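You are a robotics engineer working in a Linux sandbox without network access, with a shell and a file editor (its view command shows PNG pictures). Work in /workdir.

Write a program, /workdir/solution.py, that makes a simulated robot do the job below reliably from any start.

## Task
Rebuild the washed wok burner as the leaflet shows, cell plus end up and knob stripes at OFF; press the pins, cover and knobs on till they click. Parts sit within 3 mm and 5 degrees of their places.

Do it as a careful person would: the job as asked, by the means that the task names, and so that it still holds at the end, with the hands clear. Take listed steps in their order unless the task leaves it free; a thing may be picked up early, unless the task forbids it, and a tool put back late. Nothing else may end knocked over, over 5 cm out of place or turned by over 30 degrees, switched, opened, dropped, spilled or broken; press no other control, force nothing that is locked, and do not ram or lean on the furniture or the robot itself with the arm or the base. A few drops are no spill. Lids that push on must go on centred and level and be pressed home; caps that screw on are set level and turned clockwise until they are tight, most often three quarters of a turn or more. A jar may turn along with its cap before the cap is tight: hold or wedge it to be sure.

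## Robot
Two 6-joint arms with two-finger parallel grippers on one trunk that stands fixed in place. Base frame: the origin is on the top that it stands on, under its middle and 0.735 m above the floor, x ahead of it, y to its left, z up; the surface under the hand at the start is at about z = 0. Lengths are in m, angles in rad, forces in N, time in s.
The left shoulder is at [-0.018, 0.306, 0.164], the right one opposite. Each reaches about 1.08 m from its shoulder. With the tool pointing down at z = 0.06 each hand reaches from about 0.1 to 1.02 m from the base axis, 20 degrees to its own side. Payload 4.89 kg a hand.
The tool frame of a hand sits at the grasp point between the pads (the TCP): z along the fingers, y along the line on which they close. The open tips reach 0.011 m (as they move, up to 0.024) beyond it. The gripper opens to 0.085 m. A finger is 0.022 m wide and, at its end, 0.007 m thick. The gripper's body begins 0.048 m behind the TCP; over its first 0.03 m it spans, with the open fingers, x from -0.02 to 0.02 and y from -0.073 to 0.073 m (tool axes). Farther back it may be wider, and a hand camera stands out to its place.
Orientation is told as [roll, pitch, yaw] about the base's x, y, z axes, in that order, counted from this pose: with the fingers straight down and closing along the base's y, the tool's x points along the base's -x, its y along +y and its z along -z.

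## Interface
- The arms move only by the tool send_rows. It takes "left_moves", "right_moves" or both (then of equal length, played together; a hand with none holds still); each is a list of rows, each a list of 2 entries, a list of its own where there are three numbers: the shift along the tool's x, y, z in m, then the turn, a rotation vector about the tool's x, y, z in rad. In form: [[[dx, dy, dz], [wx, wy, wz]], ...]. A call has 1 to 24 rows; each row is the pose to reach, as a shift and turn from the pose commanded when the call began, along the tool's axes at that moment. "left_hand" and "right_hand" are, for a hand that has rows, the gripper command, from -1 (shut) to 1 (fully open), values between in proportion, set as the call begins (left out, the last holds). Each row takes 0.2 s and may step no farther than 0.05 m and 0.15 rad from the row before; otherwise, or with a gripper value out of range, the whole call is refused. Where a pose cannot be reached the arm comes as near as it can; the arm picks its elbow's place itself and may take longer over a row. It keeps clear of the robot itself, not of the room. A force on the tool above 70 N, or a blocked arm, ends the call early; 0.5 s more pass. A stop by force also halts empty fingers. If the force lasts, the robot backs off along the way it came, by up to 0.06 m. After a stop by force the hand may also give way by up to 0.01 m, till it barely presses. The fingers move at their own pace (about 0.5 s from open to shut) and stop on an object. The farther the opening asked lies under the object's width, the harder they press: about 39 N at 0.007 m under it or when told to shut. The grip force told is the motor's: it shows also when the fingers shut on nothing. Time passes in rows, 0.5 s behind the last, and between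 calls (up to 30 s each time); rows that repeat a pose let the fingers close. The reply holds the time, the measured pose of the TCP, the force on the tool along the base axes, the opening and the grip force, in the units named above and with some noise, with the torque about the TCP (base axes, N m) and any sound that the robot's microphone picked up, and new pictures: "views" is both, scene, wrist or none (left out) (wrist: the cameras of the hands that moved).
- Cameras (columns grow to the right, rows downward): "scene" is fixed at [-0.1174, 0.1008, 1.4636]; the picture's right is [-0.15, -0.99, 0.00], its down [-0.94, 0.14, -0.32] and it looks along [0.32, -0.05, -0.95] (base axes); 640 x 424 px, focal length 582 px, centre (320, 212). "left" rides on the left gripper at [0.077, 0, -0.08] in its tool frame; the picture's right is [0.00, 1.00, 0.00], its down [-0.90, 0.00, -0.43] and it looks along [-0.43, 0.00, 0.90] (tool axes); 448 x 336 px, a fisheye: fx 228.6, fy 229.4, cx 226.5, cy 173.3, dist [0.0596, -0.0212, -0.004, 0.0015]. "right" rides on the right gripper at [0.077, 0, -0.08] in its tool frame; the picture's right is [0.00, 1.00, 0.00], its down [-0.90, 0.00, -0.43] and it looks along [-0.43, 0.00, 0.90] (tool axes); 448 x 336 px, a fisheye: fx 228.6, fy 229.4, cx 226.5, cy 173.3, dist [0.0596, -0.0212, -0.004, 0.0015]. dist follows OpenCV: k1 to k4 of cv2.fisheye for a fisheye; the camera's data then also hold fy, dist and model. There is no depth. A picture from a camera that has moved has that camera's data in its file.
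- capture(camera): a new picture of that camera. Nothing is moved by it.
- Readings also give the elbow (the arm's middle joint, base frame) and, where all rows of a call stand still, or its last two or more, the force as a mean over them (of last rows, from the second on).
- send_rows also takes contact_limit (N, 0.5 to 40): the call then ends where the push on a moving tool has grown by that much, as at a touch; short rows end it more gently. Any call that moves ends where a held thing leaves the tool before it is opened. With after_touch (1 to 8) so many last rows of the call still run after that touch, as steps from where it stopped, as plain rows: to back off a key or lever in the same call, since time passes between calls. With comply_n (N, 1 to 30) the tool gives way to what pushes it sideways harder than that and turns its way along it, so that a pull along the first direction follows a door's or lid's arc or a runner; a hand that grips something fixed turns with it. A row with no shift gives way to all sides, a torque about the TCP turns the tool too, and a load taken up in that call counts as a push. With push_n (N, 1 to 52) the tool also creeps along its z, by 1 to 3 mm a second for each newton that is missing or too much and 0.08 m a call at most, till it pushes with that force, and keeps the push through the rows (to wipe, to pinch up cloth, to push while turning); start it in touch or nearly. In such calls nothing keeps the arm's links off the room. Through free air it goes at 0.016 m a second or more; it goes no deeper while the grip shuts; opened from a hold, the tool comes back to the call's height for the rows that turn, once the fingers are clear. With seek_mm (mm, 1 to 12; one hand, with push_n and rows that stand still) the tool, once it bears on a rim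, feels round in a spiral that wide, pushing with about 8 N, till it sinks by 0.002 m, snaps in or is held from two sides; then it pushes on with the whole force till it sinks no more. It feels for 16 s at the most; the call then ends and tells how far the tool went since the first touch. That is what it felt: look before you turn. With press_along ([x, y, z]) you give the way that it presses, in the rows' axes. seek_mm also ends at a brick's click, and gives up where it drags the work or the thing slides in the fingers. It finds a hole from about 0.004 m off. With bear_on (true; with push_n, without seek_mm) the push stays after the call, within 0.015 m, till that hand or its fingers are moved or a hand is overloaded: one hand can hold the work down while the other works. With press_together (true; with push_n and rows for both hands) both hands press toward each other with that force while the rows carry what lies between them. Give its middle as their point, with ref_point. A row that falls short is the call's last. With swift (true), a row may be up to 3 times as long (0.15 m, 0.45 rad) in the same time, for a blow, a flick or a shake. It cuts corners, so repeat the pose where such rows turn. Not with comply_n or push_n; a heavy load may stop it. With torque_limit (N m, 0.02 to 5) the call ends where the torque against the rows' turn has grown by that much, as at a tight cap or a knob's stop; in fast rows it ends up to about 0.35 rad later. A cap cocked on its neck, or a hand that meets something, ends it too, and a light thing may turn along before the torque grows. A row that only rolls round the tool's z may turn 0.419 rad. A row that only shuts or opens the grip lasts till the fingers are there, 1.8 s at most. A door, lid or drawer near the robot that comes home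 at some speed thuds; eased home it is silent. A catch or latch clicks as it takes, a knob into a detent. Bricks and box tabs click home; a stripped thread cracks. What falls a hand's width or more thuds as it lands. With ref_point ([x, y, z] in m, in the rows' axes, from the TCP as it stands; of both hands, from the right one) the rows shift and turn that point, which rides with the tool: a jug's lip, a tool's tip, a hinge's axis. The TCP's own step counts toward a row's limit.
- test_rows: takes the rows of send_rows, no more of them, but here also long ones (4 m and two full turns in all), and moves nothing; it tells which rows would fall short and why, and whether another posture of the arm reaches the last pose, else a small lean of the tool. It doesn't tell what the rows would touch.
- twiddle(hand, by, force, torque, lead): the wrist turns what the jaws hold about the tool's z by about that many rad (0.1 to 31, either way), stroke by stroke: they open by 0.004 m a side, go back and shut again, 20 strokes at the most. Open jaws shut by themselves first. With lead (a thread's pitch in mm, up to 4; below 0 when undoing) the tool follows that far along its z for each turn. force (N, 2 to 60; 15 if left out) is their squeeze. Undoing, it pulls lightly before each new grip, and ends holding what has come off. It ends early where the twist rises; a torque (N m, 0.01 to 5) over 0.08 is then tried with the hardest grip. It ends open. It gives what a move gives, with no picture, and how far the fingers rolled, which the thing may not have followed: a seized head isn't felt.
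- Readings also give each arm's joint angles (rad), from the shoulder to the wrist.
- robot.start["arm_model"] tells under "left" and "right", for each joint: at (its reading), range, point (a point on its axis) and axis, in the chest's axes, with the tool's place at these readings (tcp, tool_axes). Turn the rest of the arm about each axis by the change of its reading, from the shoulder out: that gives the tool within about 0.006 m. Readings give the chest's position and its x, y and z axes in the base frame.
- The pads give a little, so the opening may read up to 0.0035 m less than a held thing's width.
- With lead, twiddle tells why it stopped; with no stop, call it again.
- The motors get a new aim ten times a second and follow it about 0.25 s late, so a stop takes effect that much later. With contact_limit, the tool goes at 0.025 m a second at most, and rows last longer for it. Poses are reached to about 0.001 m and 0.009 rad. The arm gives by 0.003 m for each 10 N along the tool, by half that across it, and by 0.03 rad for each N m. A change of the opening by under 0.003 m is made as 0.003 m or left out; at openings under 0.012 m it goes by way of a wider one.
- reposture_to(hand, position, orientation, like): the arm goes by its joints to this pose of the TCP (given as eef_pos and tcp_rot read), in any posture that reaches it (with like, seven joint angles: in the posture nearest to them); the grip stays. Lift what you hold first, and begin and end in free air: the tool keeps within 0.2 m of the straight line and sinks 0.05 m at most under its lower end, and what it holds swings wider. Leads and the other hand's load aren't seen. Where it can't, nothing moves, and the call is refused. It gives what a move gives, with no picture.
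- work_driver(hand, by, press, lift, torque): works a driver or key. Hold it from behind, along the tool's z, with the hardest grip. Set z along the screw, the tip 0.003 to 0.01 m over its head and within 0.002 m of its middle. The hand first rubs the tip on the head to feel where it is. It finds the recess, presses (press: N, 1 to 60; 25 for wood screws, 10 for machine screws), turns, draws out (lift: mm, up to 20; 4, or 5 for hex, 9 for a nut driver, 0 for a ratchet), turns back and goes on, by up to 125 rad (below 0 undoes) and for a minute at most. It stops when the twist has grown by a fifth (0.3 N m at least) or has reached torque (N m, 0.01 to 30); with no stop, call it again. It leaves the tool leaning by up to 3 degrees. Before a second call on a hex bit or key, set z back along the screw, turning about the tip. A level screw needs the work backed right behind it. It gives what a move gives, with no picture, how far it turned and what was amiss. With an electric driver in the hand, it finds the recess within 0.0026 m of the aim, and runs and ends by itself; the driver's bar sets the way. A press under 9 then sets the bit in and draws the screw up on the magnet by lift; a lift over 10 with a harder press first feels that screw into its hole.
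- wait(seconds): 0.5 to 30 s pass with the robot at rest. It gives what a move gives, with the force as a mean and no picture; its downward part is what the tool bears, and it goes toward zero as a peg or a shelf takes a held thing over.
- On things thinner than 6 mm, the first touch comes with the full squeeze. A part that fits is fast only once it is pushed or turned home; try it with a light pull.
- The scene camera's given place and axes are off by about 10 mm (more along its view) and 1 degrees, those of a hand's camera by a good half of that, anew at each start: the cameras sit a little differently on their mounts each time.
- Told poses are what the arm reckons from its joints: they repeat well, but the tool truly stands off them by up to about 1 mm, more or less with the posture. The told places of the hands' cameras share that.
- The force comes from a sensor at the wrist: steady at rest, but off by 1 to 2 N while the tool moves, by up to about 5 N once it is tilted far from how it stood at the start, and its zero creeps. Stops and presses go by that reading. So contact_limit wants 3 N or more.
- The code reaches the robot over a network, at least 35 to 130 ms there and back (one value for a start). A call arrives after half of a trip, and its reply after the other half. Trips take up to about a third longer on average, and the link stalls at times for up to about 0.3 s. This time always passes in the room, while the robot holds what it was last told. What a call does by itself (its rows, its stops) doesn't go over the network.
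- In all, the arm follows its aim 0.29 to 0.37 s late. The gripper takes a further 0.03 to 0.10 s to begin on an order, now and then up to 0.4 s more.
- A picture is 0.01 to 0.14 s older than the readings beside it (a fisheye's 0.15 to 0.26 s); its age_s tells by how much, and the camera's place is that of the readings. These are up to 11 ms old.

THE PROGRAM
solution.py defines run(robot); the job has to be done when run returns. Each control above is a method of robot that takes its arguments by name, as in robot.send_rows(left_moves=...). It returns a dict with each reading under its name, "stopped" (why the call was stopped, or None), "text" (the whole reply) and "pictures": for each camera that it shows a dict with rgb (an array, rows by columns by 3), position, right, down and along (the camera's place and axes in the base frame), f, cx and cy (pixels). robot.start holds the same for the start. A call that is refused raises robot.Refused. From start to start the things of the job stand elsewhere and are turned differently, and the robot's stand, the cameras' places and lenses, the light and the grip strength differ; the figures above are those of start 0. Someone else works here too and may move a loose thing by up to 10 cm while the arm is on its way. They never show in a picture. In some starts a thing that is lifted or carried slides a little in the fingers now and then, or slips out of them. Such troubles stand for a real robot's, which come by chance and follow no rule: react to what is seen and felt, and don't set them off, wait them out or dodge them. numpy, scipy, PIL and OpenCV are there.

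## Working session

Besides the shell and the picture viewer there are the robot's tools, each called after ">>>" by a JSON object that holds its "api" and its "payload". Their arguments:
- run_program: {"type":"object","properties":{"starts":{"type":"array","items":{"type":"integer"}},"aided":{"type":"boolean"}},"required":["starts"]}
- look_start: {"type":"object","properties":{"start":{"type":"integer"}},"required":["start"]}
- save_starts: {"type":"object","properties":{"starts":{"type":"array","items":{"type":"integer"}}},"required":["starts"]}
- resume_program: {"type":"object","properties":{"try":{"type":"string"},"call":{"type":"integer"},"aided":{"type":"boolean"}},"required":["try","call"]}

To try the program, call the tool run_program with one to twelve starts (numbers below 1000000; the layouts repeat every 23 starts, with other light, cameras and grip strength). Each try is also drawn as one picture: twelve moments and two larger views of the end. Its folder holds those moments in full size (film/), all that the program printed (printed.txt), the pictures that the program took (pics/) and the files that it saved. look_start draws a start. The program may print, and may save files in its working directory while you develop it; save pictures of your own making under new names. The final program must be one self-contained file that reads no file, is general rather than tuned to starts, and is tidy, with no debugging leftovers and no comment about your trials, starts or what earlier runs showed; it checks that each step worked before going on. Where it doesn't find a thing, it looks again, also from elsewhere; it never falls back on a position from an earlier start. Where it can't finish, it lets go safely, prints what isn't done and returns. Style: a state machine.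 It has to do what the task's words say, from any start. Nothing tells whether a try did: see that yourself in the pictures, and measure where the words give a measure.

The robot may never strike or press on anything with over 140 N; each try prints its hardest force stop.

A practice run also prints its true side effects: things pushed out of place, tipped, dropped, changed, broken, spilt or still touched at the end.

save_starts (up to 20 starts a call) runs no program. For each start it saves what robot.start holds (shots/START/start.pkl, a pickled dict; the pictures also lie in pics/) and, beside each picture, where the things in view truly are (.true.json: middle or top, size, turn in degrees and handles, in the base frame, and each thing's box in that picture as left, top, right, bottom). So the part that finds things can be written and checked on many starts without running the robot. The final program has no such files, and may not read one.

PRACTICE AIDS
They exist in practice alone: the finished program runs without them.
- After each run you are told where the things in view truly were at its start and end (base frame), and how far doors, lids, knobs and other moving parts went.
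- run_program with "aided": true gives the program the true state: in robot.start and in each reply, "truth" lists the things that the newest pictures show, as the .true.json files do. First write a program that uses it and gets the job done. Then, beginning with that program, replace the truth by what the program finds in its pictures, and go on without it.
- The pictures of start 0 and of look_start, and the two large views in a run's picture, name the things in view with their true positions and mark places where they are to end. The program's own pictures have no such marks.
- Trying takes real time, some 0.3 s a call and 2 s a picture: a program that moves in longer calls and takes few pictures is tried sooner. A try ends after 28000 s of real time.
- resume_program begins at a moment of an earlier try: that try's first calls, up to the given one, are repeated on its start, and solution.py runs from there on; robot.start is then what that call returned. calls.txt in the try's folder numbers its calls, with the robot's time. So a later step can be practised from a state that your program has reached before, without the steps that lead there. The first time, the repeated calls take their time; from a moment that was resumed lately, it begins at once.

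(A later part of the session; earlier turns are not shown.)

```bash
cd /workdir; cat src/g_plan.py src/h_worker.py
```

```text
# ---------------------------------------------------------------- choosing where to look from

CAMERA = shift(0.077, 0, -0.08) @ turn(1, -0.445) @ turn(2, TURN / 4)


def seconds(a, b):
    """About how long the tool takes from one pose to another."""
    move, spin = between(a, b)
    return max(norm(move) / 0.2, norm(spin) / 0.65)


def viewpoint(target, yaw, lean, distance):
    """The tool pose that has the target in the clear part of the picture, above the fingers."""
    return shift(*target) @ turn(2, yaw) @ turn(1, -lean) @ DOWN @ shift(*-carry(CAMERA, [0, -0.15 * distance, distance]))


def in_sight(camera, points, hiders, robot_balls):
    """Which points a camera at this pose would show."""
    eye = camera[:3, 3]
    x, y, z = carry(inverse(camera), points).T
    seen = (np.abs(x) < 1.1 * z) & (np.abs(y) < 0.72 * z)
    rays, centres = points[seen] - eye, robot_balls[:, :3] - eye
    outside = norm(centres) > robot_balls[:, 3] + 0.01
    centres, radii = centres[outside], robot_balls[outside, 3] + 0.004
    along = unit(rays) @ centres.T
    blocked = (along > 0) & (along < norm(rays)[:, None]) & (norm(centres) ** 2 - along ** 2 < radii ** 2)
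    seen[seen] = ~blocked.any(1)
    if seen.any():
        seen[seen] = ~hiders.hide(points[seen], eye)
    return seen


class Curiosity:
    """How much a further picture would tell about some points, after the views so far."""

    def __init__(self, points, near, views, hiders, slope=0.0):
        self.points, self.near, self.hiders, self.slope = points, near, hiders, slope
        self.past = []
        for view in views:
            seen = view.sees(points)[1]
            if seen.any():
                seen[seen] = ~hiders.hide(points[seen], view.eye)
                self.past.append((self.clarity(view.eye) * seen, unit(view.eye - points)))

    def clarity(self, eye):
        sight = eye - self.points
        slope = np.arccos(unit(sight)[:, 2])
        return ramp(-norm(sight), -1.5 * self.near, -self.near) * ramp(slope, self.slope - 0.6, self.slope)

    def left(self, eye=None):
        """For each point, the share that is still unknown, as seen from an eye or from anywhere."""
        share = np.ones(len(self.points))
        for clarity, sight in self.past:
            alike = 0 if eye is None else ramp((unit(eye - self.points) * sight).sum(1), 0.6, 0.98)
            share *= 1 - clarity * (0.65 + 0.33 * alike)
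        return share

    def gain(self, camera, robot_balls):
        eye = camera[:3, 3]
        return (self.left(eye) * self.clarity(eye)) @ in_sight(camera, self.points, self.hiders, robot_balls)


# ---------------------------------------------------------------- choosing a grip

HOVER = 0.055
RELEASE = 0.008
PAD = 11
SPINS = [turn(2, k * TURN / 24) for k in range(24)]
LEANS = (0, 0.2, -0.2, 0.4, -0.4, 0.6, -0.6, 0.8, -0.8, 1.0, -1.0)


@dataclass
class Plan:
    cost: float
    hand: str
    hold: np.ndarray       # the tool's pose in the part's frame
    width: float           # between the pads when they hold the part
    opening: float
    goal: np.ndarray       # where the part is to be put
    to_seat: bool = True


def upright_holds(kind):
    """Ways to hold a part from above: cost, the tool's pose, the width held and the opening to come with.

    The pads' lowest corner lies near the foot of the band, and their tips cross the part's axis
    in their middle or toward one side.
    """
    low, high = kind.band
    centre = shift(kind.wall * MM, 0, 0) if kind.model is ARM else shift(0, kind.wall * MM, 0)
    for lean, lift, aside, spare, flip in itertools.product(
            LEANS, (0, 3, -3), (0, -5, 5), (22, 9), (0, TURN / 2) if kind.wall else (0,)):
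        slant = abs(math.sin(lean))
        foot = low + lift + (PAD + aside) * slant
        contact = min(high - foot, (PAD - aside) / (slant + 1e-9))
        if contact > 3.5 and (lean or not aside):
            hold = (centre @ shift(z=foot * MM) @ turn(2, flip) @ turn(1, lean) @ DOWN
                    @ shift(-aside * np.sign(lean) * MM, 0, -fingertip(kind.thickness * MM)))
            cost = 3 * abs(lean) + 0.2 * abs(lift) + 0.04 * (aside + 5) + 0.6 * (spare < 20) + 2 * ramp(-contact, -8, -3)
            yield cost, hold, kind.thickness * MM, (kind.thickness + spare) * MM


def lying_holds(kind):
    """Ways to hold a toppled part at its waist, with the pads' lowest corner just over the ground."""
    waist, width, full_depth = kind.waist
    sides = (TURN / 4, -TURN / 4) if kind.model is ARM else (0,)
    for slope, flip, side, (cost, spare, share) in itertools.product(
            (0, 0.3, -0.3, -0.6, 0.65, 0.8, 0.95), (0, TURN / 2), sides, ((2, 22, 1), (2.6, 10, 1), (7, 5, 0.5))):
        sine, cosine, depth = abs(math.sin(slope)) + 1e-9, math.cos(slope), share * full_depth
        along = PAD * cosine - (min(depth * cosine / sine, 2 * PAD * cosine) - depth * sine / cosine) / 2
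        tips = shift((PAD * sine - depth) * MM, 0, (waist - np.sign(slope) * along) * MM)
        hold = turn(2, side) @ tips @ turn(1, TURN / 4 - slope) @ DOWN @ turn(2, flip) @ shift(z=-fingertip(width * MM))
        yield cost, hold, width * MM, min((width + spare) * MM, OPEN)


def pinched(planned, reached):
    """The hold once the pads have shut: as reached, but with the part centred and square between them."""
    move, spin = between(planned, reached)
    return planned @ twist([move[0], 0, move[2], 0, spin[1], 0])


def cheapest(plans):
    return min(filter(None, plans), key=lambda plan: plan.cost, default=None)


class Planner:
    """Finds a hand and a hold with which a part can be both taken and put.

    chance blurs the costs, so that a second try differs from the first.
    """

    def __init__(self, arms, scene, part, chance=0.0):
        self.arms, self.scene, self.part, self.chance = arms, scene, part, chance
        self.solids = scene.things(part)
        self.gauges = {hand: arms.gauge(hand, self.solids, scene.walls(), PARKED) for hand in HANDS}
        self.lies = part.kind.lying and tilt(part.pose) > 1.1
        self.holds = sorted([*upright_holds(part.kind)] * (not self.lies)
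                            + ([*lying_holds(part.kind)] if part.kind.lying and tilt(part.pose) > 0.3 else []),
                            key=lambda entry: entry[0])

    def cost(self, hand, pose, nearby_solids, fingers):
        """How awkward it is to come down to this tool pose; infinite if it can't be done."""
        if pose[2, 2] > -0.4 or nearby_solids.gap(placed(pose, fingers)) < 0.8 * MM:
            return math.inf
        joints = [joints_for(hand, shift(z=height) @ pose) for height in (0, HOVER, HOVER + 0.04)]
        gaps = [nearby_solids.gap(placed(shift(z=height) @ pose, fingers)) for height in (0, 0.012, 0.03)]
        if min(gaps) < 0.8 * MM or any(q is None for q in joints):
            return math.inf
        gap, spare = np.min([self.gauges[hand](q, PALM_BALLS, fingers) for q in joints], 0)
        if gap < 0.005 or spare < 0.004:
            return math.inf
        q = joints[0]
        return (3 * ramp(-gaps[0], -0.006, 0) + 2 * ramp(-gaps[1], -0.012, 0) + 2 * ramp(-gap, -0.025, 0)
                + 2 * ramp(-spare, -0.03, 0) + 3 * ramp(-q[2], -0.9, -0.2) + 2 * ramp(abs(q[5]), 2.4, 3)
                + 3 * (1 + pose[2, 2]))

    def best(self, goal, to_seat=True):
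        """The cheapest plan that takes the part straight to a goal, or None."""
        part, kind = self.part, self.part.kind
        spins = SPINS[:1] if kind.model is ARM else SPINS
        at_part, at_goal = (Solids(self.solids).around(point[None], 0.22) for point in (part.middle, goal[:3, 3]))
        lowest, plan = math.inf, None
        for extra, hold, width, opening in self.holds:
            opened, released = (np.vstack([finger_balls(width), finger_balls(wider)]) for wider in (opening, width + RELEASE))
            for hand in HANDS if extra < lowest - 2 and (width == kind.thickness * MM or not to_seat) else ():
                takes = np.array([self.cost(hand, part.pose @ spin @ hold, at_part, opened) for spin in spins])
                if extra + takes.min() >= lowest:
                    continue
                puts = np.array([self.cost(hand, goal @ spin @ hold, at_goal, released) for spin in spins])
                rolls = [[0 if q is None else q[5] for q in (joints_for(hand, pose @ spin @ hold) for spin in spins)]
                         for pose in (part.pose, goal)]
                total = extra + takes[:, None] + puts + 0.3 * np.abs(np.subtract.outer(*rolls))
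                total += 0.3 * np.abs(rolls[0] - self.arms.joints(hand)[5])[:, None] + self.arms.parked(hand)
                total += self.chance * self.arms.random.random(total.shape)
                if to_seat and not kind.round:
                    total[~np.eye(len(spins), dtype=bool)] = math.inf
                take, put = np.unravel_index(total.argmin(), total.shape)
                if total[take, put] < lowest:
                    lowest = total[take, put]
                    plan = Plan(lowest, hand, spins[take] @ hold, width, opening,
                                goal @ spins[put] @ inverse(spins[take]), to_seat)
        return plan

    def stand_up(self, place):
        """The cheapest plan that stands the part on the table at this place."""
        model = self.part.kind.model
        spins = np.arange(0, TURN, TURN / 8 if model is ARM else TURN)
        return cheapest(self.best(shift(*place) @ resting(model, spin, 0), False) for spin in spins)

    def lay_down(self, place):
        """The cheapest plan that lays the part at this place in a direction in which it can be stood up."""
        kind, plans = self.part.kind, []
        for spin, lean in itertools.product(np.arange(0, TURN, TURN / 8), (TURN / 4, -TURN / 4)[:1 + (kind.model is ARM)]):
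            goal = shift(*place) @ resting(kind.model, spin, lean)
            plan = self.best(goal, False)
            then = plan and Planner(self.arms, self.scene, Part(kind, goal)).stand_up(place)
            if then:
                plan.cost += then.cost
                plans.append(plan)
        return cheapest(plans)

    def by_stages(self):
        """A plan that brings the part to a free place on the table, where it can be gripped better."""
        places = self.scene.free_places(self.part)
        plan = cheapest(map(self.stand_up, places))
        if plan is None and self.lies:
            plan = cheapest(map(self.lay_down, places))
        return plan


# ---------------------------------------------------------------- going about the table

class Worker:
    """Moves the hands among the things that are known, and looks for those that aren't."""

    def __init__(self, robot):
        self.robot, self.arms = robot, Arms(robot)
        self.scene = Scene(self.robot_balls())
        self.views, self.held = [], None

    def robot_balls(self, hand=None, q=None):
        """The whole robot, with one arm at other joint angles if they are given."""
        arms = self.arms
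        joints = {hand: q, OTHER[hand]: PARKED} if hand else {side: arms.joints(side) for side in HANDS}
        return np.vstack([TRUNK_BALLS] + [
            body_balls(side, joints[side], np.vstack([PALM_BALLS, finger_balls(arms.width(side))])) for side in HANDS])

    def snap(self, hand):
        reply = self.robot.capture(camera=hand)
        dump(self, hand, reply)  # dev
        self.views.append(View(reply['pictures'][hand], hand, self.scene.mounts, self.robot_balls()))
        return self.views[-1]

    def obstacles(self):
        """The known things, and room for those that may not have been seen."""
        scene = self.scene
        solids = scene.things(self.held) + [box((-2000, -2000, 0), (2000, 2000, 135 if scene.case is None else 62))]
        if scene.leaflet is None:
            solids.append(box((scene.far / MM - 130, -2000, 0), (2000, 2000, 280)))
        return solids

    def gauge(self, hand, width=0):
        """The gaps of an arm with its load, and its fingers as they are and at another opening."""
        arms = self.arms
        tool_balls = np.vstack([arms.tool_balls(hand), finger_balls(width or arms.width(hand))])
        gaps = arms.gauge(hand, self.obstacles(), self.scene.walls(), arms.joints(OTHER[hand]))
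        return lambda q: gaps(q, tool_balls)

    def raised(self, hand, pose, gaps):
        """The pose raised till the tool clears the things, or as far as the arm safely goes."""
        least = None
        for _ in range(20):
            q, higher = (joints_for(hand, shift(z=height) @ pose) for height in (0, 0.01))
            if q is None or higher is None or gaps(q)[0] > TRAVEL_GAP:
                break
            least = min(gaps(q)[1] - 0.004, 0) if least is None else least
            if gaps(higher)[1] < least:
                break
            pose = shift(z=0.01) @ pose
        return pose

    def path(self, hand, pose, width=None):
        arms, gaps = self.arms, self.gauge(hand, width)
        leave, arrive = (joints_for(hand, self.raised(hand, end, gaps)) for end in (arms.pose(hand), pose))
        if arrive is None:
            return None
        route = arms.route(hand, arms.joints(hand) if leave is None else leave, arrive, gaps)
        return route and [arms.joints(hand), *route, joints_for(hand, pose)]

    def travel(self, hand, pose, width=None, rest=2):
        """Takes a hand to a pose, over the things and with the other arm out of the way."""
        self.park(OTHER[hand])
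        self.go(hand, self.path(hand, pose, width), width=width, rest=rest)

    def go(self, hand, path, **options):
        """Follows a path; where the arm meets something, it goes back the way it came."""
        if not path:
            raise Trouble(f'the {hand} arm finds no clear way')
        stopped = self.arms.follow(hand, path, **options)
        if stopped and 'left the tool' not in stopped:
            here, steps = self.arms.joints(hand), spread(path, 0.02)
            self.arms.follow(hand, [here] + steps[np.argmin(norm(steps - here))::-1][:25])
        if stopped:
            raise Trouble(f'the {hand} arm was stopped on its way: {stopped}')

    def park(self, hand):
        if not self.arms.parked(hand):
            path = self.path(hand, tool_pose(hand, PARKED))
            if not path and not self.arms.parked(OTHER[hand]):
                self.go(OTHER[hand], self.path(OTHER[hand], tool_pose(OTHER[hand], PARKED)), rest=0)
                path = self.path(hand, tool_pose(hand, PARKED))
            self.go(hand, path, rest=0)

    def look(self, points, near, hands=HANDS, slope=0.0, yaws=(0, TURN), least=0.0):
        """Takes the picture that tells most about the points for the time that it costs."""
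        arms, random = self.arms, self.arms.random
        curiosity = Curiosity(points, near, self.views, Solids(self.scene.things(self.held)), slope)
        unknown = curiosity.left() ** 3 + 1e-9
        gauges = {hand: arms.gauge(hand, self.obstacles(), self.scene.walls(), PARKED) for hand in hands}
        tool_balls = np.vstack([PALM_BALLS, finger_balls(OPEN)])
        options = []
        for _ in range(1500):
            hand, target = random.choice(hands), points[random.choice(len(points), p=unknown / unknown.sum())]
            pose = viewpoint(target, random.uniform(*yaws), random.uniform(slope / 2 - 0.15, slope + 0.35),
                             near * random.uniform(0.75, 1.1))
            q = joints_for(hand, pose)
            if q is not None and np.all(np.array(gauges[hand](q, tool_balls)) > (0.012, 0.005)):
                gain = curiosity.gain(pose @ CAMERA, self.robot_balls(hand, q))
                time = 5 + seconds(arms.pose(hand), pose) + np.abs(q - arms.joints(hand))[5] + 5 * arms.parked(hand)
                options.append((gain / time * (gain > least), hand, pose))
                if len(options) == 70:
                    break
        for worth, hand, pose in sorted(options, key=lambda option: -option[0])[:3]:
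            if worth > 0:
                self.park(OTHER[hand])
                path = self.path(hand, pose, OPEN)
                if path:
                    self.go(hand, path, width=OPEN)
                    trace('look', hand, pose[:3, 3].round(2), round(worth, 2), round(curiosity.left().sum(), 1))  # dev
                    return self.snap(hand)
        return None

    def table_points(self, area):
        """Points just over the table, the mat and the deck where a part could be."""
        points = flat_grid(*(np.arange(low + 0.015, high, 0.03) for low, high in self.scene.within(area)))
        points = self.scene.grounded(points.reshape(-1, 3)) + 0.02 * UP
        return points[Solids(self.scene.fixtures()).distance(points) > 0]

    def calibrate(self, hand, hints):
        """Looks at the case from several sides until it and the camera's mount are known."""
        scene = self.scene
        for attempt in range(12):
            rings = [scene.case] if scene.case is not None else hints + scene.burner_spots(self.views)
            centre, reach = (rings[attempt // 6 % len(rings)], 0.14) if rings and attempt % 6 < 4 else (shift(0.35), 0.3)
            yaw = 1.1 * (attempt % 3 - 1)
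            self.look(carry(centre, nearby(reach, reach / 3) + 0.105 * UP), 0.32, (hand,), yaws=(yaw - 0.25, yaw + 0.25))
            if attempt >= 2 and (scene.find_case if scene.case is None else scene.calibrate)(hand, self.views):
                return
        raise Trouble('the case was not found')

    def sweep(self, hand):
        """Looks over the half of the table that is on this hand's side."""
        scene = self.scene
        for _ in range(12):
            scene.find_walls(self.views)
            middle = scene.case[1, 3]
            side = (middle, scene.left) if hand == 'left' else (scene.right, middle)
            if not self.look(self.table_points((scene.area[0], side)), 0.33, (hand,), slope=0.3, least=22):
                return

    def examine(self, points, count, least):
        """Takes close, slanting pictures of the points while they still tell enough."""
        for _ in range(count):
            if not self.look(points, 0.21, slope=0.55, least=least):
                return
```

```bash
cd /workdir; cat src/e_vision.py; cat dev/t_hull.py; cat dev/ev.py dev/lib.py
```

```text
# ---------------------------------------------------------------- pictures

def ramp(values, low, high):
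    return np.clip((values - low) / (high - low), 0, 1)


def flat_grid(xs, ys, height=0.0):
    return np.stack(np.broadcast_arrays(np.asarray(xs)[None, :], np.asarray(ys)[:, None], height), -1)


def nearby(reach, step):
    offsets = np.arange(-reach, reach + step / 2, step)
    return flat_grid(offsets, offsets).reshape(-1, 3)


def sample(image, pixels):
    pixels = np.asarray(pixels, np.float32)
    flat = pixels.reshape(-1, pixels.shape[-2], 2)
    values = cv2.remap(image, flat, None, cv2.INTER_LINEAR, borderMode=cv2.BORDER_REPLICATE)
    return values.reshape(pixels.shape[:-1] + image.shape[2:])


def grain(image, floor):
    """Edge directions as doubled angles, near length 1 wherever the edge is above the floor."""
    dx, dy = (cv2.Sobel(image, -1, *order, scale=1 / 8) for order in ((1, 0), (0, 1)))
    xx, yy, xy = (product @ np.full(3, 1 / 3, np.float32) for product in (dx * dx, dy * dy, dx * dy))
    return np.dstack([xx - yy, 2 * xy]) / (xx + yy + floor ** 2)[..., None]


def doubled(directions):
    x, y = directions[..., 0], directions[..., 1]
    return np.stack([x * x - y * y, 2 * x * y], -1)


class View:
    """A hand camera's picture, with white balance and exposure taken out."""

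    def __init__(self, picture, hand, mounts, robot_balls):
        self.hand, self.mounts, self.robot_balls = hand, mounts, robot_balls
        self.told = shift(*picture['position'])
        axes = np.column_stack([picture[axis] for axis in ('right', 'down', 'along')])
        self.told[:3, :3] = Rotation.from_matrix(axes).as_matrix()
        self.focal = np.array([picture['f'], picture['fy']])
        self.centre = np.array([picture['cx'], picture['cy']])
        self.bend = [*picture['dist'][::-1], 1]
        image = cv2.GaussianBlur(picture['rgb'].astype(np.float32), (0, 0), 0.7)
        some = image[::4, ::4].reshape(-1, 3)
        level = some.mean(1)
        pale = some[(level > np.percentile(level, 55)) & (level < np.percentile(level, 90))]
        self.image = image / np.median(pale, 0)
        self.grain = grain(self.image, 0.018)
        self.depth, self.depth_mount = None, None

    @property
    def pose(self):
        return self.told @ self.mounts[self.hand]

    @property
    def eye(self):
        return self.pose[:3, 3]

    def carried(self, move):
        """This view as if the camera and all that it shows had been moved."""
        view = copy.copy(self)
        view.told, view.robot_balls = move @ self.told, placed(move, self.robot_balls)
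        return view

    def project(self, points):
        local = carry(inverse(self.pose), points)
        radius = norm(local[..., :2]) + 1e-12
        angle = np.arctan2(radius, local[..., 2])
        scale = angle * np.polyval(self.bend, np.minimum(angle, 1.3) ** 2) / radius
        return self.centre + self.focal * local[..., :2] * scale[..., None]

    def robot_depth(self):
        """For every other pixel, how far off the robot's own body is."""
        if self.depth_mount is not self.mounts[self.hand]:
            rows, columns = self.image.shape[:2]
            flat = (np.dstack(np.meshgrid(np.arange(0, columns, 2), np.arange(0, rows, 2)))
                    - self.centre) / self.focal
            angles = np.linspace(0, 1.3, 50)
            angle = np.interp(norm(flat), angles * np.polyval(self.bend, angles ** 2), angles)
            rays = np.dstack([unit(flat) * np.sin(angle)[..., None], np.cos(angle)])
            rays = rays.astype(np.float32)
            self.depth = np.where(norm(flat) < 1.1, 9, 0).astype(np.float32)
            for *centre, radius in placed(inverse(self.pose), self.robot_balls):
                distance, radius = norm(centre), radius + 1.2 * MM
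                if centre[2] > 0 and distance > radius + 0.01:
                    hit = rays @ np.float32(centre) > math.sqrt(distance ** 2 - radius ** 2)
                    self.depth[hit & (self.depth > distance - radius)] = distance - radius
            self.depth_mount = self.mounts[self.hand]
        return self.depth

    def sees(self, points):
        """The points' pixels, and which of them are in the picture and not behind the robot."""
        pixels = self.project(points)
        limit = np.array(self.image.shape[1::-1]) - 4
        inside = np.all((pixels > 3) & (pixels < limit), -1)
        cells = (np.clip(pixels, 0, limit) / 2 + 0.5).astype(int)
        return pixels, inside & (self.robot_depth()[cells[..., 1], cells[..., 0]] > norm(points - self.eye))

    def remoteness(self, points, hiders):
        """How far off the points are; farther for those at the picture's border, and very far for hidden ones."""
        pixels, seen = self.sees(points)
        seen[seen] = ~hiders.hide(points[seen] + 0.006 * UP, self.eye)
        border = np.minimum(pixels, self.image.shape[1::-1] - pixels).min(-1)
        return np.where(seen, norm(points - self.eye) + 0.15 * ramp(-border, -30, 0), 9)

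    def outline(self, model, pose, hiders=None):
        """A thing's visible edge points, their pixels, normals and pixel shifts per metre."""
        points, tangents, contour = model.outline(carry(inverse(pose), self.eye))
        points, tangents = carry(pose, points), tangents @ pose[:3, :3].T
        pixels, seen = self.sees(points)
        if hiders is not None and seen.any():
            seen[seen] = ~hiders.hide(points[seen], self.eye)
        points, pixels, tangents, contour = points[seen], pixels[seen], tangents[seen], contour[seen]
        slopes = (self.project(points[:, None] + 1e-5 * np.eye(3)) - pixels[:, None]) / 1e-5
        normals = unit(np.einsum('ni,nij->nj', tangents, slopes))[:, ::-1] * [1, -1]
        return points, pixels, normals, slopes, contour

    def nearest_edges(self, pixels, normals, reach):
        """How far along each normal an edge lies, and how strong it is."""
        offsets = np.arange(-reach - 1, reach + 1.1, 0.5)
        line = pixels[:, None] + normals[:, None] * offsets[:, None]
        values = sample(self.image, line)
        slope = norm(values[:, 2:] - values[:, :-2]) / math.sqrt(3)
        before, middle, after, offsets = slope[:, :-2], slope[:, 1:-1], slope[:, 2:], offsets[2:-2]
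        aligned = (sample(self.grain, line[:, 2:-2]) * doubled(normals)[:, None]).sum(-1)
        peaks = np.where((middle >= before) & (middle > after) & (aligned > 0.15), middle, 0)
        pick = np.arange(len(pixels)), np.argmax(np.sqrt(peaks) * np.exp(-(offsets / reach) ** 2), 1)
        bend = np.minimum(before[pick] - 2 * middle[pick] + after[pick], -1e-6)
        fine = np.clip((before[pick] - after[pick]) / bend, -1, 1) / 4
        return offsets[pick[1]] + fine, peaks[pick]


def nudged(pose, pivot, change):
    """The pose after a shift and a turn about a pivot, both along the base's axes."""
    return shift(*pivot) @ twist(change) @ shift(*-pivot) @ pose


def fit(model, pose, views, slack, hiders=None, reaches=(5, 3, 2, 1.5), axes=None, calibrate=False):
    """Moves a pose until the model's edges lie on those in the views.

    slack tells how far the pose may be off: in m along, then in rad about, the given axes.
    With calibrate, the mount of the views' camera is fitted too.
    """
    axes = np.eye(3) if axes is None else axes
    both = np.kron(np.eye(2), axes)
    stiffness = 1 / np.r_[slack, [5 * MM] * 3, [0.012] * 3][:12 if calibrate else 6] ** 2
    total = np.zeros(len(stiffness))
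    for reach in reaches:
        pivot = carry(pose, model.middle)
        rows, misses, weights = [], [], []
        for view in views:
            points, pixels, normals, slopes, contour = view.outline(model, pose, hiders)
            if len(points) < 6:
                continue
            miss, strength = view.nearest_edges(pixels, normals, reach)
            pull = np.einsum('nij,nj->ni', slopes, normals)
            row = np.hstack([pull, np.cross(points - pivot, pull)]) @ both
            if calibrate:
                camera = np.hstack([pull, np.cross(points - view.eye, pull)])
                row = np.hstack([row, -camera @ np.kron(np.eye(2), view.pose[:3, :3])])
            rows.append(row)
            misses.append(miss)
            weights.append(ramp(strength, 0.005, 0.05) * np.where(contour | (reach < 2.5), 1, 0.4))
        if not rows:
            break
        rows, misses, weights = np.vstack(rows), np.hstack(misses), np.hstack(weights)
        step = np.zeros(len(stiffness))
        for width in np.array([0.8, 0.5, 0.3, 0.25]) * reach:
            trust = weights / (1 + ((misses - rows @ step) / width) ** 2)
            step = np.linalg.solve(rows.T * trust @ rows + np.diag(stiffness),
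                                   rows.T @ (trust * misses) - stiffness * total)
        total += step
        pose = nudged(pose, pivot, both @ step[:6])
        if calibrate:
            views[0].mounts[views[0].hand] = views[0].mounts[views[0].hand] @ twist(step[6:])
    return pose


def match(model, pose, views, hiders=None):
    """The share of a thing's visible edges that the views bear out, each within its own error."""
    found = looked = 0
    for view in views:
        _, pixels, normals, slopes, contour = view.outline(model, pose, hiders)
        if len(pixels) >= 6:
            miss, strength = view.nearest_edges(pixels, normals, 2.5)
            misses = miss - nearby(0.6 * MM, 0.6 * MM) @ np.einsum('nij,nj->in', slopes, normals)
            weight = np.where(contour, 1, 0.3)
            found += (ramp(-np.abs(misses), -1.3, -0.6) @ (weight * ramp(strength, 0.006, 0.024))).max()
            looked += weight.sum()
    return found / (looked + 10)


def best_shift(model, pose, views, shifts, hiders=None):
    """Tries small shifts of a pose; gives the best one's score and pose."""
    scores, looked = np.zeros(len(shifts)), 10
    for view in views:
        _, pixels, normals, slopes, contour = view.outline(model, pose, hiders)
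        if len(pixels) >= 6:
            every = slice(None, None, len(pixels) // 120 + 1)
            tried = pixels[every] + np.tensordot(shifts, slopes[every], (1, 1))
            weight = np.where(contour[every], 1, 0.3)
            scores += np.tensordot(sample(view.grain, tried), doubled(normals[every]) * weight[:, None])
            looked += weight.sum()
    best = np.argmax(scores)
    return scores[best] / looked, shift(*shifts[best]) @ pose
exec(open('/workdir/dev/ev.py').read())
def f(job):
    global trace
    run,a,b,idx,true,reach=job; SS=snaps(run); S=scene_at(SS[a]); V,_=load_views(run,S.mounts); V=V[a-1:b]; log=[]; trace=lambda *a: log.append(a[1:])
    part=S.parts[idx] if isinstance(idx,int) else next(p for p in S.parts if idx in p.kind.name and p.pose is None); k=part.kind; part.pose=None
    H=Solids(S.things()); t0=time.time(); area=S.within(square(np.array(true)+[0.03,-0.04,0],reach)); B=Space(k,V,area,H); t1=time.time()
    P=B.poses(attitudes(k.model),20); t2=time.time()
    out=f'{run} {a}:{b} {k.name} {log} {t1-t0:.1f}s {t2-t1:.1f}s'
    res=[]
    for i,p in enumerate(P):
        m=carry(p,k.model.middle); near=[v for d,v in sorted(((v.remoteness(m[None],H)[0],v) for v in V),key=lambda e:e[0])[:5] if d<1]
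        if len(near)<2: continue
        q=fit(k.model,p,near,LOOSE,H,(6,4,3,2,1.5)); res.append((match(k.model,q,near,H),i,q,norm(m-true)))
    res.sort(key=lambda r:-r[0])
    for sc,i,q,d in res[:1]+[r for r in res[1:] if norm(r[2][:3,3]-res[0][2][:3,3])>0.004][:1]: out+=f'\n    {sc:.2f} rank {i} off {d/MM:.0f} -> {(carry(q,k.model.middle)/MM).round()} up {q[2,:3].round(2)} {S.vacant(k,q)}'
    if res:
        q=res[0][2]; m=carry(q,k.model.middle); cv2.imwrite(f'/tmp/hull_{run}_{a}_{b}.png',np.hstack([draw(v,[(k.model,q)],2,crop=(m,200),hiders=H) for v in (closest(V,m,3)*3)[:3]]))
    return out
jobs=[('017_start119',81,84,'arm',(.423,-.3,.013),.13),('017_start119',102,108,'arm',(.423,-.3,.013),.13),('017_start121',101,107,'arm',(.354,-.107,.015),.13),('017_start121',101,114,'arm',(.354,-.107,.015),.27),
 ('016_start14',107,110,'arm',(.42,-.06,.04),.13),('016_start14',107,120,'arm',(.42,-.06,.04),.13),('016_start20',150,153,'knob',(.263,-.642,.012),.13),('016_start20',150,156,'knob',(.263,-.642,.012),.13),
 ('016_start29',56,67,1,(.527,-.172,.006),.13),('017_start114',32,45,1,(.451,-.313,.019),.13)]
pmap(f,jobs)
sheet([cv2.imread(f'/tmp/hull_{j[0]}_{j[1]}_{j[2]}.png') for j in jobs if os.path.exists(f'/tmp/hull_{j[0]}_{j[1]}_{j[2]}.png')],2)
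exec(open('/workdir/dev/lib.py').read())
np.set_printoptions(suppress=True, linewidth=200, precision=3)
VERB='-v' in sys.argv
def trace(*a):
    if VERB: print('   ',*a)
def truth(s):
    out={}
    for f in glob.glob(f'/workdir/shots/{s%23}/pics/*.true.json'):
        for t in json.load(open(f))['things']: out[t['name'],tuple(np.round(t['centre'],3))]=t
    return list(out.values())
def true_mat(s):
    A=sorted([t for t in truth(s) if 'arm' in t['name']],key=lambda t:t['centre'][1]); c=np.mean([t['centre'] for t in A],0)
    d=np.subtract(A[-1]['centre'],A[0]['centre']); return shift(c[0],c[1])@turn(2,math.atan2(-d[0],d[1]))
def survey_views(run):
    S=Scene(TRUNK_BALLS); V,_=load_views(run,S.mounts)
    V=[v for v in V if (v.info['state'] in ('','survey','close') if 'state' in v.info else not any(p[0] is not None for p in v.info.get('parts',[])))]
    return S,V
def prepared(run):
    S,V=survey_views(run); f=f'/workdir/runs/{run}/prep.pkl'
    if not os.path.exists(f):
        assert S.find_case('left',[v for v in V if v.hand=='left'][:4]) or S.find_case('left',V)
        for h in HANDS: S.calibrate(h,V)
        S.find_walls(V); S.find_leaflet(V)
        pickle.dump((S.case,dict(S.mounts),S.leaflet,S.right,S.left,S.far),open(f,'wb'))
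    S.case,m,S.leaflet,S.right,S.left,S.far=pickle.load(open(f,'rb')); S.mounts.update(m)
    return S,V
def start_of(run): return int(run.split('start')[1])
RUNS=[a for a in sys.argv[1:] if 'start' in a] or [os.path.basename(os.path.dirname(f)) for f in sorted(glob.glob('/workdir/runs/012_*/shots.pkl')) if '011_start93' not in f and '011_start104' not in f]
def pmap(fn,runs=None):
    import multiprocessing as mp
    cv2.setNumThreads(1)
    with mp.Pool(2) as P:
        for r in P.imap(fn,runs or RUNS): print(r,flush=True)
class FakeRobot:
    class Refused(Exception): pass
    def __init__(s,q,w=None):
        s.start={'t':0,'text':'','stopped':None}
        for h in HANDS:
            T=tool_pose(h,q[h]); s.start[h+'_eef_pos']=T[:3,3]; s.start[h+'_tcp_rot']=Rotation.from_matrix((T@inverse(DOWN))[:3,:3]).as_euler('xyz')
            s.start[h+'_joint angles']=np.insert(q[h],2,0); s.start[h+'_width']=w[h] if w else 0.085
def snaps(run): return pickle.load(open(f'/workdir/runs/{run}/shots.pkl','rb'))
def scene_at(s,S=None):
    S=S or Scene(TRUNK_BALLS); S.mounts.update(s['mounts']); S.case,S.mat,S.leaflet=s['case'],s['mat'],s['leaflet']; S.right,S.left,S.far=s['walls']
    for p,(pose,seat) in zip(S.parts,s['parts']): p.pose,p.seat=pose,seat
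    return S
def things_of(s):
    t=s.get('truth') or []
    return t['things'] if isinstance(t,dict) else t
def all_truth(run):
    """truth at the survey, from every picture"""
    out=[]
    for t in [t for s in snaps(run) if s.get('state') in ('','survey','close') for t in things_of(s)][::-1]+truth(start_of(run)):
        if not any(u['name']==t['name'] and (norm(np.subtract(u['centre'],t['centre']))<0.02 or t['name'].split()[-1] not in ('arm','knob','bezel')) for u in out): out.append(t)
    return out
KEY={'drip pan':'pan','white spark pin':'white','copper flame sensor':'copper','burner head':'head','flame ring':'ring','centre burner':'centre','support arm':'arm','cell':'red','cell cover':'cover','bezel':'bezel','knob':'knob'}
def true_scene(run):
    """scene with parts at their true places (upright); copper from the run's own findings"""
    S,V=prepared(run); T=all_truth(run); S.mat=true_mat(start_of(run)); used=[]
    for p in S.parts:
        for t in T:
            if KEY[p.kind.name] in t['name'] and not any(t is u for u in used):
                used.append(t); p.pose=shift(*t['centre'])@turn(2,math.radians(t['yaw']+(90 if p.kind.model is KNOB else 0)))@shift(*-p.kind.model.middle); p.true=t; break
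    return S,V
def found_scene(run):
    """scene with the mat and parts as the run itself had them after the survey (white pin left out)"""
    S,V=prepared(run); s=[s for s in snaps(run) if s['state'] not in ('','survey','close')]
    if not s: return true_scene(run)
    S.mat=s[0]['mat'] if s[0]['mat'] is not None else true_mat(start_of(run))
    for p,(pose,_) in zip(S.parts,s[0]['parts']): p.pose=pose
    S.parts[1].pose=None
    return S,V
import pickle, glob, time, sys, os, json
for _f in sorted(glob.glob('/workdir/src/[a-y]_*.py')): exec(compile(open(_f).read(), _f, 'exec'))
def rot_of(rpy):
    T=np.eye(4); T[:3,:3]=Rotation.from_euler('xyz', rpy).as_matrix(); return T@DOWN
def all_balls(q, w):
    return np.vstack([body_balls(h, q[h], np.vstack([PALM_BALLS, finger_balls(w[h])])) for h in HANDS]+[TRUNK_BALLS])
def load_views(run, mounts=None):
    mounts = mounts or {h: np.eye(4) for h in HANDS}; out=[]
    if os.path.exists(f'/workdir/runs/{run}/shots.pkl'):
        for s in pickle.load(open(f'/workdir/runs/{run}/shots.pkl','rb')):
            if s['pic']['rgb'].ndim<3: s['pic']['rgb']=cv2.imdecode(s['pic']['rgb'],1)
            v=View(s['pic'], s['hand'], mounts, all_balls(s['q'], s['w'])); v.raw=s['pic']['rgb']; v.info=s; out.append(v)
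    else:
        for f in sorted(glob.glob(f'/workdir/runs/{run}/shot_*.pkl')):
            s=pickle.load(open(f,'rb')); T=shift(*s['pose'][0]); T[:3,:3]=s['pose'][1]
            q=joints_for(s['hand'],T); tb=np.vstack([PALM_BALLS, finger_balls(0.085)])
            B=placed(T,tb)
            v=View(s['pic'], s['hand'], mounts, B); v.raw=s['pic']['rgb']; v.info=s; out.append(v)
    return out, mounts
def draw(view, things, sc=2, mask=False, crop=None, hiders=None, gam=0.75):
    im=cv2.resize(np.ascontiguousarray(view.raw[:,:,::-1]),None,fx=sc,fy=sc,interpolation=cv2.INTER_CUBIC)
    im=(255*(im/255.)**gam).astype(np.uint8)
    if mask:
        m=cv2.resize((view.robot_depth()<5).astype(np.uint8),im.shape[1::-1],interpolation=cv2.INTER_NEAREST)
        cv2.drawContours(im,cv2.findContours(m,cv2.RETR_LIST,cv2.CHAIN_APPROX_NONE)[0],-1,(0,0,255),1)
    for model,pose in things:
        _,px,_,_,c=view.outline(model,pose,hiders)
        for (u,v),k in zip((px+.5)*sc-.5,c): cv2.circle(im,(int(round(u*4)),int(round(v*4))),3 if sc<4 else 5,(0,255,0) if k else (255,0,255),-1,cv2.LINE_AA,2)
    if crop is not None:
        c=(view.project(np.array(crop[0]))+.5)*sc; im=cv2.getRectSubPix(im,(crop[1],crop[1]),(float(c[0]),float(c[1])))
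    return cv2.rotate(im,cv2.ROTATE_180)
def sheet(ims, cols, out='/workdir/pics/a.png'):
    ims=list(ims)
    while len(ims)%cols: ims.append(np.zeros_like(ims[0]))
    cv2.imwrite(out,np.vstack([np.hstack(ims[i:i+cols]) for i in range(0,len(ims),cols)]))
def fit_shape(build, prm, free, pose, views, slack, hiders=None, rounds=(3,2,2,1.5,1.5)):
    prm=dict(prm)
    for reach in rounds:
        m=build(prm); pose=fit(m,pose,views,slack,hiders,(reach,))
        D=[]
        for k in free:
            p2=dict(prm); p2[k]+=1e-4; e=build(p2).edges
            D.append((e[:,0]-m.edges[:,0])/1e-4 if e.shape==m.edges.shape else (m.edges[:,0]-build({**prm,k:prm[k]-1e-4}).edges[:,0])/1e-4)
        from scipy.spatial import cKDTree
        tree=cKDTree(m.edges[:,0]); A=[];b=[];w=[]
        for v in views:
            P,px,n,sl,c=v.outline(m,pose,hiders)
            if len(P)<6: continue
            idx=tree.query(carry(inverse(pose),P))[1]; miss,st=v.nearest_edges(px,n,reach); pull=np.einsum('nij,nj->ni',sl,n)
            A.append(np.column_stack([(pull*(d[idx]@pose[:3,:3].T)).sum(1) for d in D]+[pull[:,0]*MM,pull[:,1]*MM])); b.append(miss); w.append(ramp(st,.005,.05))
        A=np.vstack(A);b=np.hstack(b);w=np.hstack(w);x=np.zeros(A.shape[1])
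        for wd in (.6,.4,.3):
            t=w/(1+((b-A@x)/(wd*reach))**2); H=A.T*t@A+np.eye(len(x))*.3; x=np.linalg.solve(H,A.T@(t*b))
        for k,d in zip(free,x): prm[k]+=d
    sd=np.sqrt(np.diag(np.linalg.inv(H)))*.4
    print({k:f'{prm[k]:.2f}±{s:.2f}' for k,s in zip(free,sd)}, (pose[:3,3]/MM).round(1), 'tilt',round(tilt(pose),3),'match',round(match(build(prm),pose,views,hiders),2))
    return prm,pose
```

```bash
cd /workdir; cat src/a_core.py src/b_motion.py
```

```text
"""Rebuilds the wok burner as its leaflet shows.

A state machine finds the case and the parts with the hand cameras, then takes each part in the
leaflet's order: look, grip, measure it in the hand, seat it by force, let go, check.
"""
import copy
import itertools
import math
from dataclasses import dataclass

import cv2
import numpy as np
from scipy.ndimage import maximum_filter
from scipy.spatial.transform import Rotation

MM = 0.001
TURN = 2 * math.pi
UP = np.array([0.0, 0.0, 1.0])
HANDS = ('left', 'right')
OTHER = {'left': 'right', 'right': 'left'}


# ---------------------------------------------------------------- poses (4 x 4 matrices)

def shift(x=0.0, y=0.0, z=0.0):
    pose = np.eye(4)
    pose[:3, 3] = x, y, z
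    return pose


def turn(axis, angle):
    """A turn about the x (0), y (1) or z (2) axis."""
    i, j = (axis + 1) % 3, (axis + 2) % 3
    pose = np.eye(4)
    pose[i, i] = pose[j, j] = math.cos(angle)
    pose[j, i], pose[i, j] = math.sin(angle), -math.sin(angle)
    return pose


def twist(vector):
    """The pose for a shift (first three numbers) and a rotation vector (last three)."""
    pose = shift(*vector[:3])
    pose[:3, :3] = cv2.Rodrigues(np.array(vector[3:6], float))[0]
    return pose


def between(a, b):
    """Shift and rotation vector that lead from pose a to pose b, in the axes of a."""
    step = inverse(a) @ b
    return step[:3, 3], Rotation.from_matrix(step[:3, :3]).as_rotvec()


def inverse(pose):
    result = np.eye(4)
    result[:3, :3] = pose[:3, :3].T
    result[:3, 3] = -pose[:3, :3].T @ pose[:3, 3]
    return result


def carry(pose, points):
    return np.asarray(points, float) @ pose[:3, :3].T + pose[:3, 3]


def norm(vectors):
    vectors = np.asarray(vectors, float)
    return np.sqrt(np.einsum('...i,...i', vectors, vectors))


def unit(vectors):
    return vectors / (norm(vectors)[..., None] + 1e-12)


def heading(pose):
    return math.atan2(pose[1, 0], pose[0, 0])


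def tilt(pose):
    return math.acos(np.clip(pose[2, 2], -1, 1))


def wrap(angle):
    return (angle + math.pi) % TURN - math.pi


DOWN = turn(1, math.pi)


# ---------------------------------------------------------------- kinematics

BASE = np.array([0.06, 0.42, 0.164])
UPPER, FORE, WRIST, SIDE, HAND = 0.425, 0.392, 0.100, 0.134, 0.242
MIRROR = {'left': np.eye(4), 'right': np.diag([1.0, -1.0, 1.0, 1.0])}
JOINT_LOW = np.array([-2.9, -1.6, 0.33, -1.1, 0.35, -2.98])
JOINT_HIGH = np.array([2.9, 1.9, 2.82, 4.7, 2.8, 2.98])


def link_frames(hand, q):
    """Frames of the shoulder, the upper arm, the forearm, the wrist and the tool."""
    shoulder = MIRROR[hand] @ shift(*BASE) @ turn(2, -q[0])
    upper = shoulder @ turn(1, q[1])
    fore = upper @ shift(z=UPPER) @ turn(1, q[2])
    wrist = fore @ shift(z=FORE) @ turn(1, -q[3])
    tool = (wrist @ shift(WRIST, -SIDE) @ turn(0, q[4] - math.pi / 2) @ turn(2, q[5])
            @ DOWN @ shift(z=HAND) @ MIRROR[hand])
    return shoulder, upper, fore, wrist, tool


def tool_pose(hand, q):
    return link_frames(hand, q)[-1]


def wrist_ahead(q):
    """How far the wrist is ahead of the shoulder's axis; near zero the arm may flip over."""
    return UPPER * math.sin(q[1]) + FORE * math.sin(q[1] + q[2]) + WRIST * math.cos(q[1] + q[2] - q[3])


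def joints_for(hand, pose):
    """The elbow-up joint angles for a tool pose, or None where it is out of reach."""
    pose = MIRROR[hand] @ pose @ MIRROR[hand]
    x, y, z = pose[:3, 3] - pose[:3, 2] * HAND - BASE
    radius = math.hypot(x, y)
    if radius < SIDE + 0.02:
        return None
    pan = -math.atan2(y, x) - math.asin(SIDE / radius)
    local = turn(2, pan) @ pose @ DOWN
    pitch = math.atan2(local[0, 2], local[2, 2])
    ahead = math.sqrt(radius ** 2 - SIDE ** 2) - WRIST * math.cos(pitch)
    z += WRIST * math.sin(pitch)
    cosine = (ahead ** 2 + z ** 2 - UPPER ** 2 - FORE ** 2) / (2 * UPPER * FORE)
    if abs(cosine) >= 1:
        return None
    elbow = math.acos(cosine)
    lift = math.atan2(ahead, z) - math.atan2(FORE * math.sin(elbow), UPPER + FORE * cosine)
    q = np.array([pan, lift, elbow, lift + elbow - pitch,
                  math.acos(np.clip(local[1, 2], -1, 1)), math.atan2(local[1, 0], local[1, 1])])
    return q if np.all((q > JOINT_LOW) & (q < JOINT_HIGH)) else None


# ---------------------------------------------------------------- the robot's body as balls

def balls(a, b, radius, count):
    return [[*point, radius] for point in np.linspace(a, b, count)]


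ARM_BALLS = [np.array(link) * MM for link in (
    balls((0, 0, -100), (0, 0, 20), 62, 4),
    balls((0, -38, 0), (0, -158, 0), 61, 4) + balls((0, -138, 50), (0, -138, 400), 52, 9),
    balls((0, -27, 0), (0, -147, 0), 57, 4) + balls((0, -7, 60), (0, -7, 390), 42, 9),
    balls((0, 13, 0), (0, -127, 0), 42, 5) + balls((20, -134, 0), (110, -134, 0), 42, 3))]
ARM_ROOT, ARM_WRIST, ARM_END = 17, 30, 38
PALM_BALLS = np.array(
    balls((0, 0, -262), (0, 0, -170), 42, 4) + balls((0, 0, -145), (0, 0, -115), 39, 2)
    + balls((0, -25, -68), (0, 25, -68), 22, 3) + balls((-42, -8, -93), (-42, 8, -93), 16, 2)
    + balls((-42, 0, -108), (50, 0, -108), 17, 2) + balls((72, 0, -98), (84, 0, -97), 19, 2)) * MM
FOOT_BALLS = np.array(balls((0, 0, 0), (0, 0, 0), 52, 1) + balls((0, 0, 40), (0, 0, 70), 35, 2)) * MM
MAST_BALLS = np.array(balls((-60, 0, 95), (68, 0, 95), 31, 6) + balls((-15, 0, 130), (-100, 0, 800), 35, 18)
                      + balls((-100, -50, 850), (-100, 50, 850), 100, 2)) * MM
TRUNK_BALLS = np.vstack([FOOT_BALLS, MAST_BALLS])


def fingertip(width):
    """How far the fingertips reach beyond the TCP at this opening."""
    return 0.0248 - 2.5 * (width - 0.012) ** 2


def finger_balls(width):
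    side, tip = width / 2 / MM, fingertip(width) / MM
    finger = [ball for x in (-8, 0, 8) for ball in
              balls((x, side + 3.5, tip - 3.5), (x, side + 3.5, tip - 34), 3.5, 5)
              + balls((x, side + 9, tip - 10), (x, side + 9, tip - 34), 3.7, 4)]
    for x in (-7, 7):
        finger += balls((x, side + 10, tip - 46), (x, side + 20, tip - 54), 12, 2)
        finger += balls((x, side + 22, tip - 62), (x, 40 + side / 3, -68), 14, 2)
        finger += balls((x * 1.6, side + 4, tip - 49), (x * 1.6, 9 + side / 3, -50), 9, 2)
    finger = np.array(finger) * MM
    return np.vstack([finger, finger * [1, -1, 1, 1]])


def placed(pose, some_balls):
    return np.column_stack([carry(pose, some_balls[:, :3]), some_balls[:, 3]])


def body_balls(hand, q, tool_balls):
    return np.vstack([placed(frame, link) for frame, link
                      in zip(link_frames(hand, q), ARM_BALLS + [tool_balls])])


def ball_gap(a, b):
    squares = (a[:, :3] ** 2).sum(1)[:, None] + (b[:, :3] ** 2).sum(1) - 2 * a[:, :3] @ b[:, :3].T
    return (np.sqrt(np.maximum(squares, 0)) - a[:, 3:] - b[:, 3]).min()


# ---------------------------------------------------------------- things as boxes and tubes

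def box(low, high):
    """A solid: its pose, its half sizes and, for a tube, the middle radius of its wall."""
    low, high = np.array(low) * MM, np.array(high) * MM
    return shift(*(low + high) / 2), (high - low) / 2, -1.0


def tube(inner, outer, bottom, top, x=0, y=0):
    wall = (outer - inner) / 2 if inner else outer
    return (shift(x * MM, y * MM, (bottom + top) / 2 * MM),
            np.array([wall, wall, (top - bottom) / 2]) * MM, (outer - wall) * MM)


def moved(pose, solids):
    return [(pose @ place, half, middle) for place, half, middle in solids]


class Solids:
    """Answers distance and line-of-sight questions for many solids at once."""

    def __init__(self, solids):
        self.solids = solids
        places, halves, self.middle = (np.array(column) for column in zip(*solids))
        self.axes = np.ascontiguousarray(places[:, :3, :3].T)
        self.offset = np.einsum('sij,si->js', places[:, :3, :3], places[:, :3, 3])[:, None]
        self.half, self.round = halves.T[:, None], self.middle >= 0

    def local(self, points):
        """The points in each solid's frame, by axis, point and solid."""
        return points @ self.axes - self.offset

    def distances(self, points):
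        x, y, z = np.abs(self.local(points))
        x, y = np.where(self.round, np.abs(np.sqrt(x * x + y * y) - self.middle), x), np.where(self.round, -1, y)
        over = np.array([x, y, z]) - self.half
        return np.sqrt((np.maximum(over, 0) ** 2).sum(0)) + np.minimum(over.max(0), 0)

    def distance(self, points):
        return self.distances(points).min(1)

    def around(self, points, reach):
        """The first solid and those that come within reach of the points."""
        near = self.distances(points).min(0) < reach
        return Solids(self.solids[:1] + list(itertools.compress(self.solids[1:], near[1:])))

    def gap(self, some_balls):
        return (self.distance(some_balls[:, :3]) - some_balls[:, 3]).min()

    def hide(self, points, eye):
        """Which of the points can't be seen from the eye."""
        if len(points) > 2000:
            return np.hstack([self.hide(some, eye) for some in np.array_split(points, len(points) // 1000)])
        start = self.local(points).astype(np.float32)
        ray = self.local(eye[None]).astype(np.float32) - start + 1e-9
        half = np.copysign(np.float32(self.half - 0.3 * MM), ray)
        near, far = (-half - start) / ray, (half - start) / ray
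        enter = np.maximum(np.where(self.round, near[2], near.max(0)), 0)
        leave = np.minimum(np.where(self.round, far[2], far.min(0)), 1)
        start, ray = start[:2], ray[:2]
        closest = np.clip(-(start * ray).sum(0) / (ray * ray).sum(0), enter, leave)
        least, first, last = (np.sqrt(((start + ray * t) ** 2).sum(0)) for t in (closest, enter, leave))
        wall = self.half[0] - 0.3 * MM
        in_wall = (least < self.middle + wall) & (np.maximum(first, last) > self.middle - wall)
        return ((enter < leave) & (in_wall | ~self.round)).any(1)


# ---------------------------------------------------------------- moving the arms

OPEN = 0.085
GIVE = 0.0003          # m that the arm gives for each N along the tool
LINK_GAP = 0.034
HAND_GAP = 0.012
TRAVEL_GAP = 0.02
NO_BALLS = np.zeros((0, 4))
PARKED = np.array([0, -0.45, 1.1, 0.65, TURN / 4, 0])


class Trouble(Exception):
    """A step did not work out; the state machine decides what to try next."""


class Arms:
    """Plans and runs the arms' moves and keeps their latest readings."""

    def __init__(self, robot):
        self.robot = robot
        self.reply = robot.start
        self.load = {hand: NO_BALLS for hand in HANDS}
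        self.random = np.random.default_rng(0)
        self.clicked = False

    def pose(self, hand):
        pose = shift(*self.reply[hand + '_eef_pos'])
        pose[:3, :3] = Rotation.from_euler('xyz', self.reply[hand + '_tcp_rot']).as_matrix()
        return pose @ DOWN

    def joints(self, hand):
        return np.delete(np.array(self.reply[hand + '_joint angles']), 2)

    def parked(self, hand):
        return np.abs(self.joints(hand) - PARKED).max() < 0.05

    def width(self, hand):
        return self.reply[hand + '_width']

    def bearing(self, hand):
        """The upward force on the tool."""
        return self.reply[hand + '_wrist_force'][2]

    def force(self, hand):  # dev
        return np.array(self.reply[hand + '_wrist_force'])  # dev
  # dev
    def tool_balls(self, hand, width=None):
        fingers = finger_balls(self.width(hand) if width is None else width)
        return np.vstack([PALM_BALLS, fingers, self.load[hand]])

    def gauge(self, hand, things, walls, other_joints):
        """A function that gives the gap to the things, and the gap to spare to the walls and the robot itself.

        It takes joint angles, the tool's balls and more of them that may come near the things.
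        """
        things, walls, other = Solids(things), Solids(walls), OTHER[hand]
        others = np.vstack([body_balls(other, other_joints, self.tool_balls(other)), FOOT_BALLS - [0, 0, 0, 0.006]])

        def gaps(q, tool_balls, exempt=NO_BALLS):
            body = body_balls(hand, q, np.vstack([tool_balls, exempt]))
            links = min(ball_gap(body[ARM_WRIST:], body[:ARM_ROOT]), ball_gap(body[4:], others), walls.gap(body[8:ARM_END]))
            rest = min(ball_gap(body[8:], MAST_BALLS), walls.gap(body[4:]))
            spare = min(links - LINK_GAP, rest - HAND_GAP, wrist_ahead(q) - 0.115)
            return things.gap(body[8:len(body) - len(exempt)]), spare
        return gaps

    def route(self, hand, start, goal, gaps):
        """Joint waypoints from the start to the goal that keep clear, or None."""
        least = np.minimum(np.minimum(gaps(start), gaps(goal)) - 0.004, [TRAVEL_GAP, 0])

        def clear(path):
            steps = spread(path, 0.04)
            return all(np.all(gaps(q) >= least) for q in steps[::5] + steps)

        def raised(q, height):
            return joints_for(hand, shift(z=height) @ tool_pose(hand, q))

        if clear([start, goal]):
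            return [start, goal]
        tops = [tool_pose(hand, q)[2, 3] for q in (start, goal)]
        for height in (0, 0.04, 0.1, 0.2):
            path = [start, raised(start, max(tops) + height - tops[0]),
                    raised(goal, max(tops) + height - tops[1]), goal]
            if all(q is not None for q in path) and clear(path):
                return path
        for attempt in range(300):
            vias = [start + (goal - start) * share + self.detour(0.2 + attempt / 400)
                    for share in ((0.5,), (0.1, 0.9))[attempt % 2]]
            path = [start, *np.clip(vias, JOINT_LOW, JOINT_HIGH), goal]
            if clear(path):
                return path
        return None

    def detour(self, size):
        """A random change of the joints that keeps the tool's lean."""
        pan, lift, elbow = self.random.normal(0, size, 3)
        return np.array([pan, lift, elbow, lift + elbow, 0, 0])

    def rows(self, hand, poses):
        here = self.pose(hand)
        return [[part.tolist() for part in between(here, pose)] for pose in poses]

    def send(self, hand, poses, width=None, **options):
        """Runs the poses as rows and tells why they were stopped, if they were."""
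        if width is not None:
            options[hand + '_hand'] = float(np.clip(2 * width / OPEN - 1, -1, 1))
        for first in range(0, len(poses), 24):
            options[hand + '_moves'] = self.rows(hand, poses[first:first + 24])
            try:
                self.reply = self.robot.send_rows(**options)
            except self.robot.Refused as refusal:
                raise Trouble(f'a move was refused: {refusal}') from refusal
            self.clicked |= 'snap' in self.reply['text']
            if self.reply['stopped']:
                return self.reply['stopped']
            if 'out of reach' in self.reply['text']:
                return 'out of reach'
        return None

    def line(self, hand, goal, step=0.04, rest=1, **options):
        """Moves the tool straight to a pose."""
        here = self.pose(hand)
        move, spin = between(here, goal)
        count = max(1, math.ceil(max(norm(move) / step, norm(spin) / 0.13)))
        poses = [here @ twist(np.r_[move, spin] * i / count) for i in range(1, count + 1)]
        return self.send(hand, poses + [goal] * rest, **options)

    def grip(self, hand, width, rest=3):
        return self.send(hand, [self.pose(hand)] * rest, width=width)

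    def follow(self, hand, path, rest=2, **options):
        """Moves the arm along joint waypoints, setting off and arriving gently."""
        offset = self.pose(hand) @ inverse(tool_pose(hand, path[0]))
        fine = [offset @ tool_pose(hand, q) for q in spread(path, 0.008)]
        steps = [between(a, b) for a, b in zip(fine, fine[1:])]
        way = np.cumsum([0] + [max(norm(move) / 0.04, norm(spin) / 0.13) for move, spin in steps])
        marks = np.linspace(0.35, way[-1] - 0.3, math.ceil(way[-1] + 0.35)) if way[-1] > 0.7 else []
        poses = [fine[i] for i in np.searchsorted(way, marks)]
        return self.send(hand, poses + [fine[-1]] * (rest + 1), **options)


def spread(path, step):
    """The joint path with points no farther apart than the step."""
    points = [path[0]]
    for a, b in zip(path, path[1:]):
        points += list(np.linspace(a, b, math.ceil(np.abs(b - a).max() / step) + 1)[1:])
    return points
```

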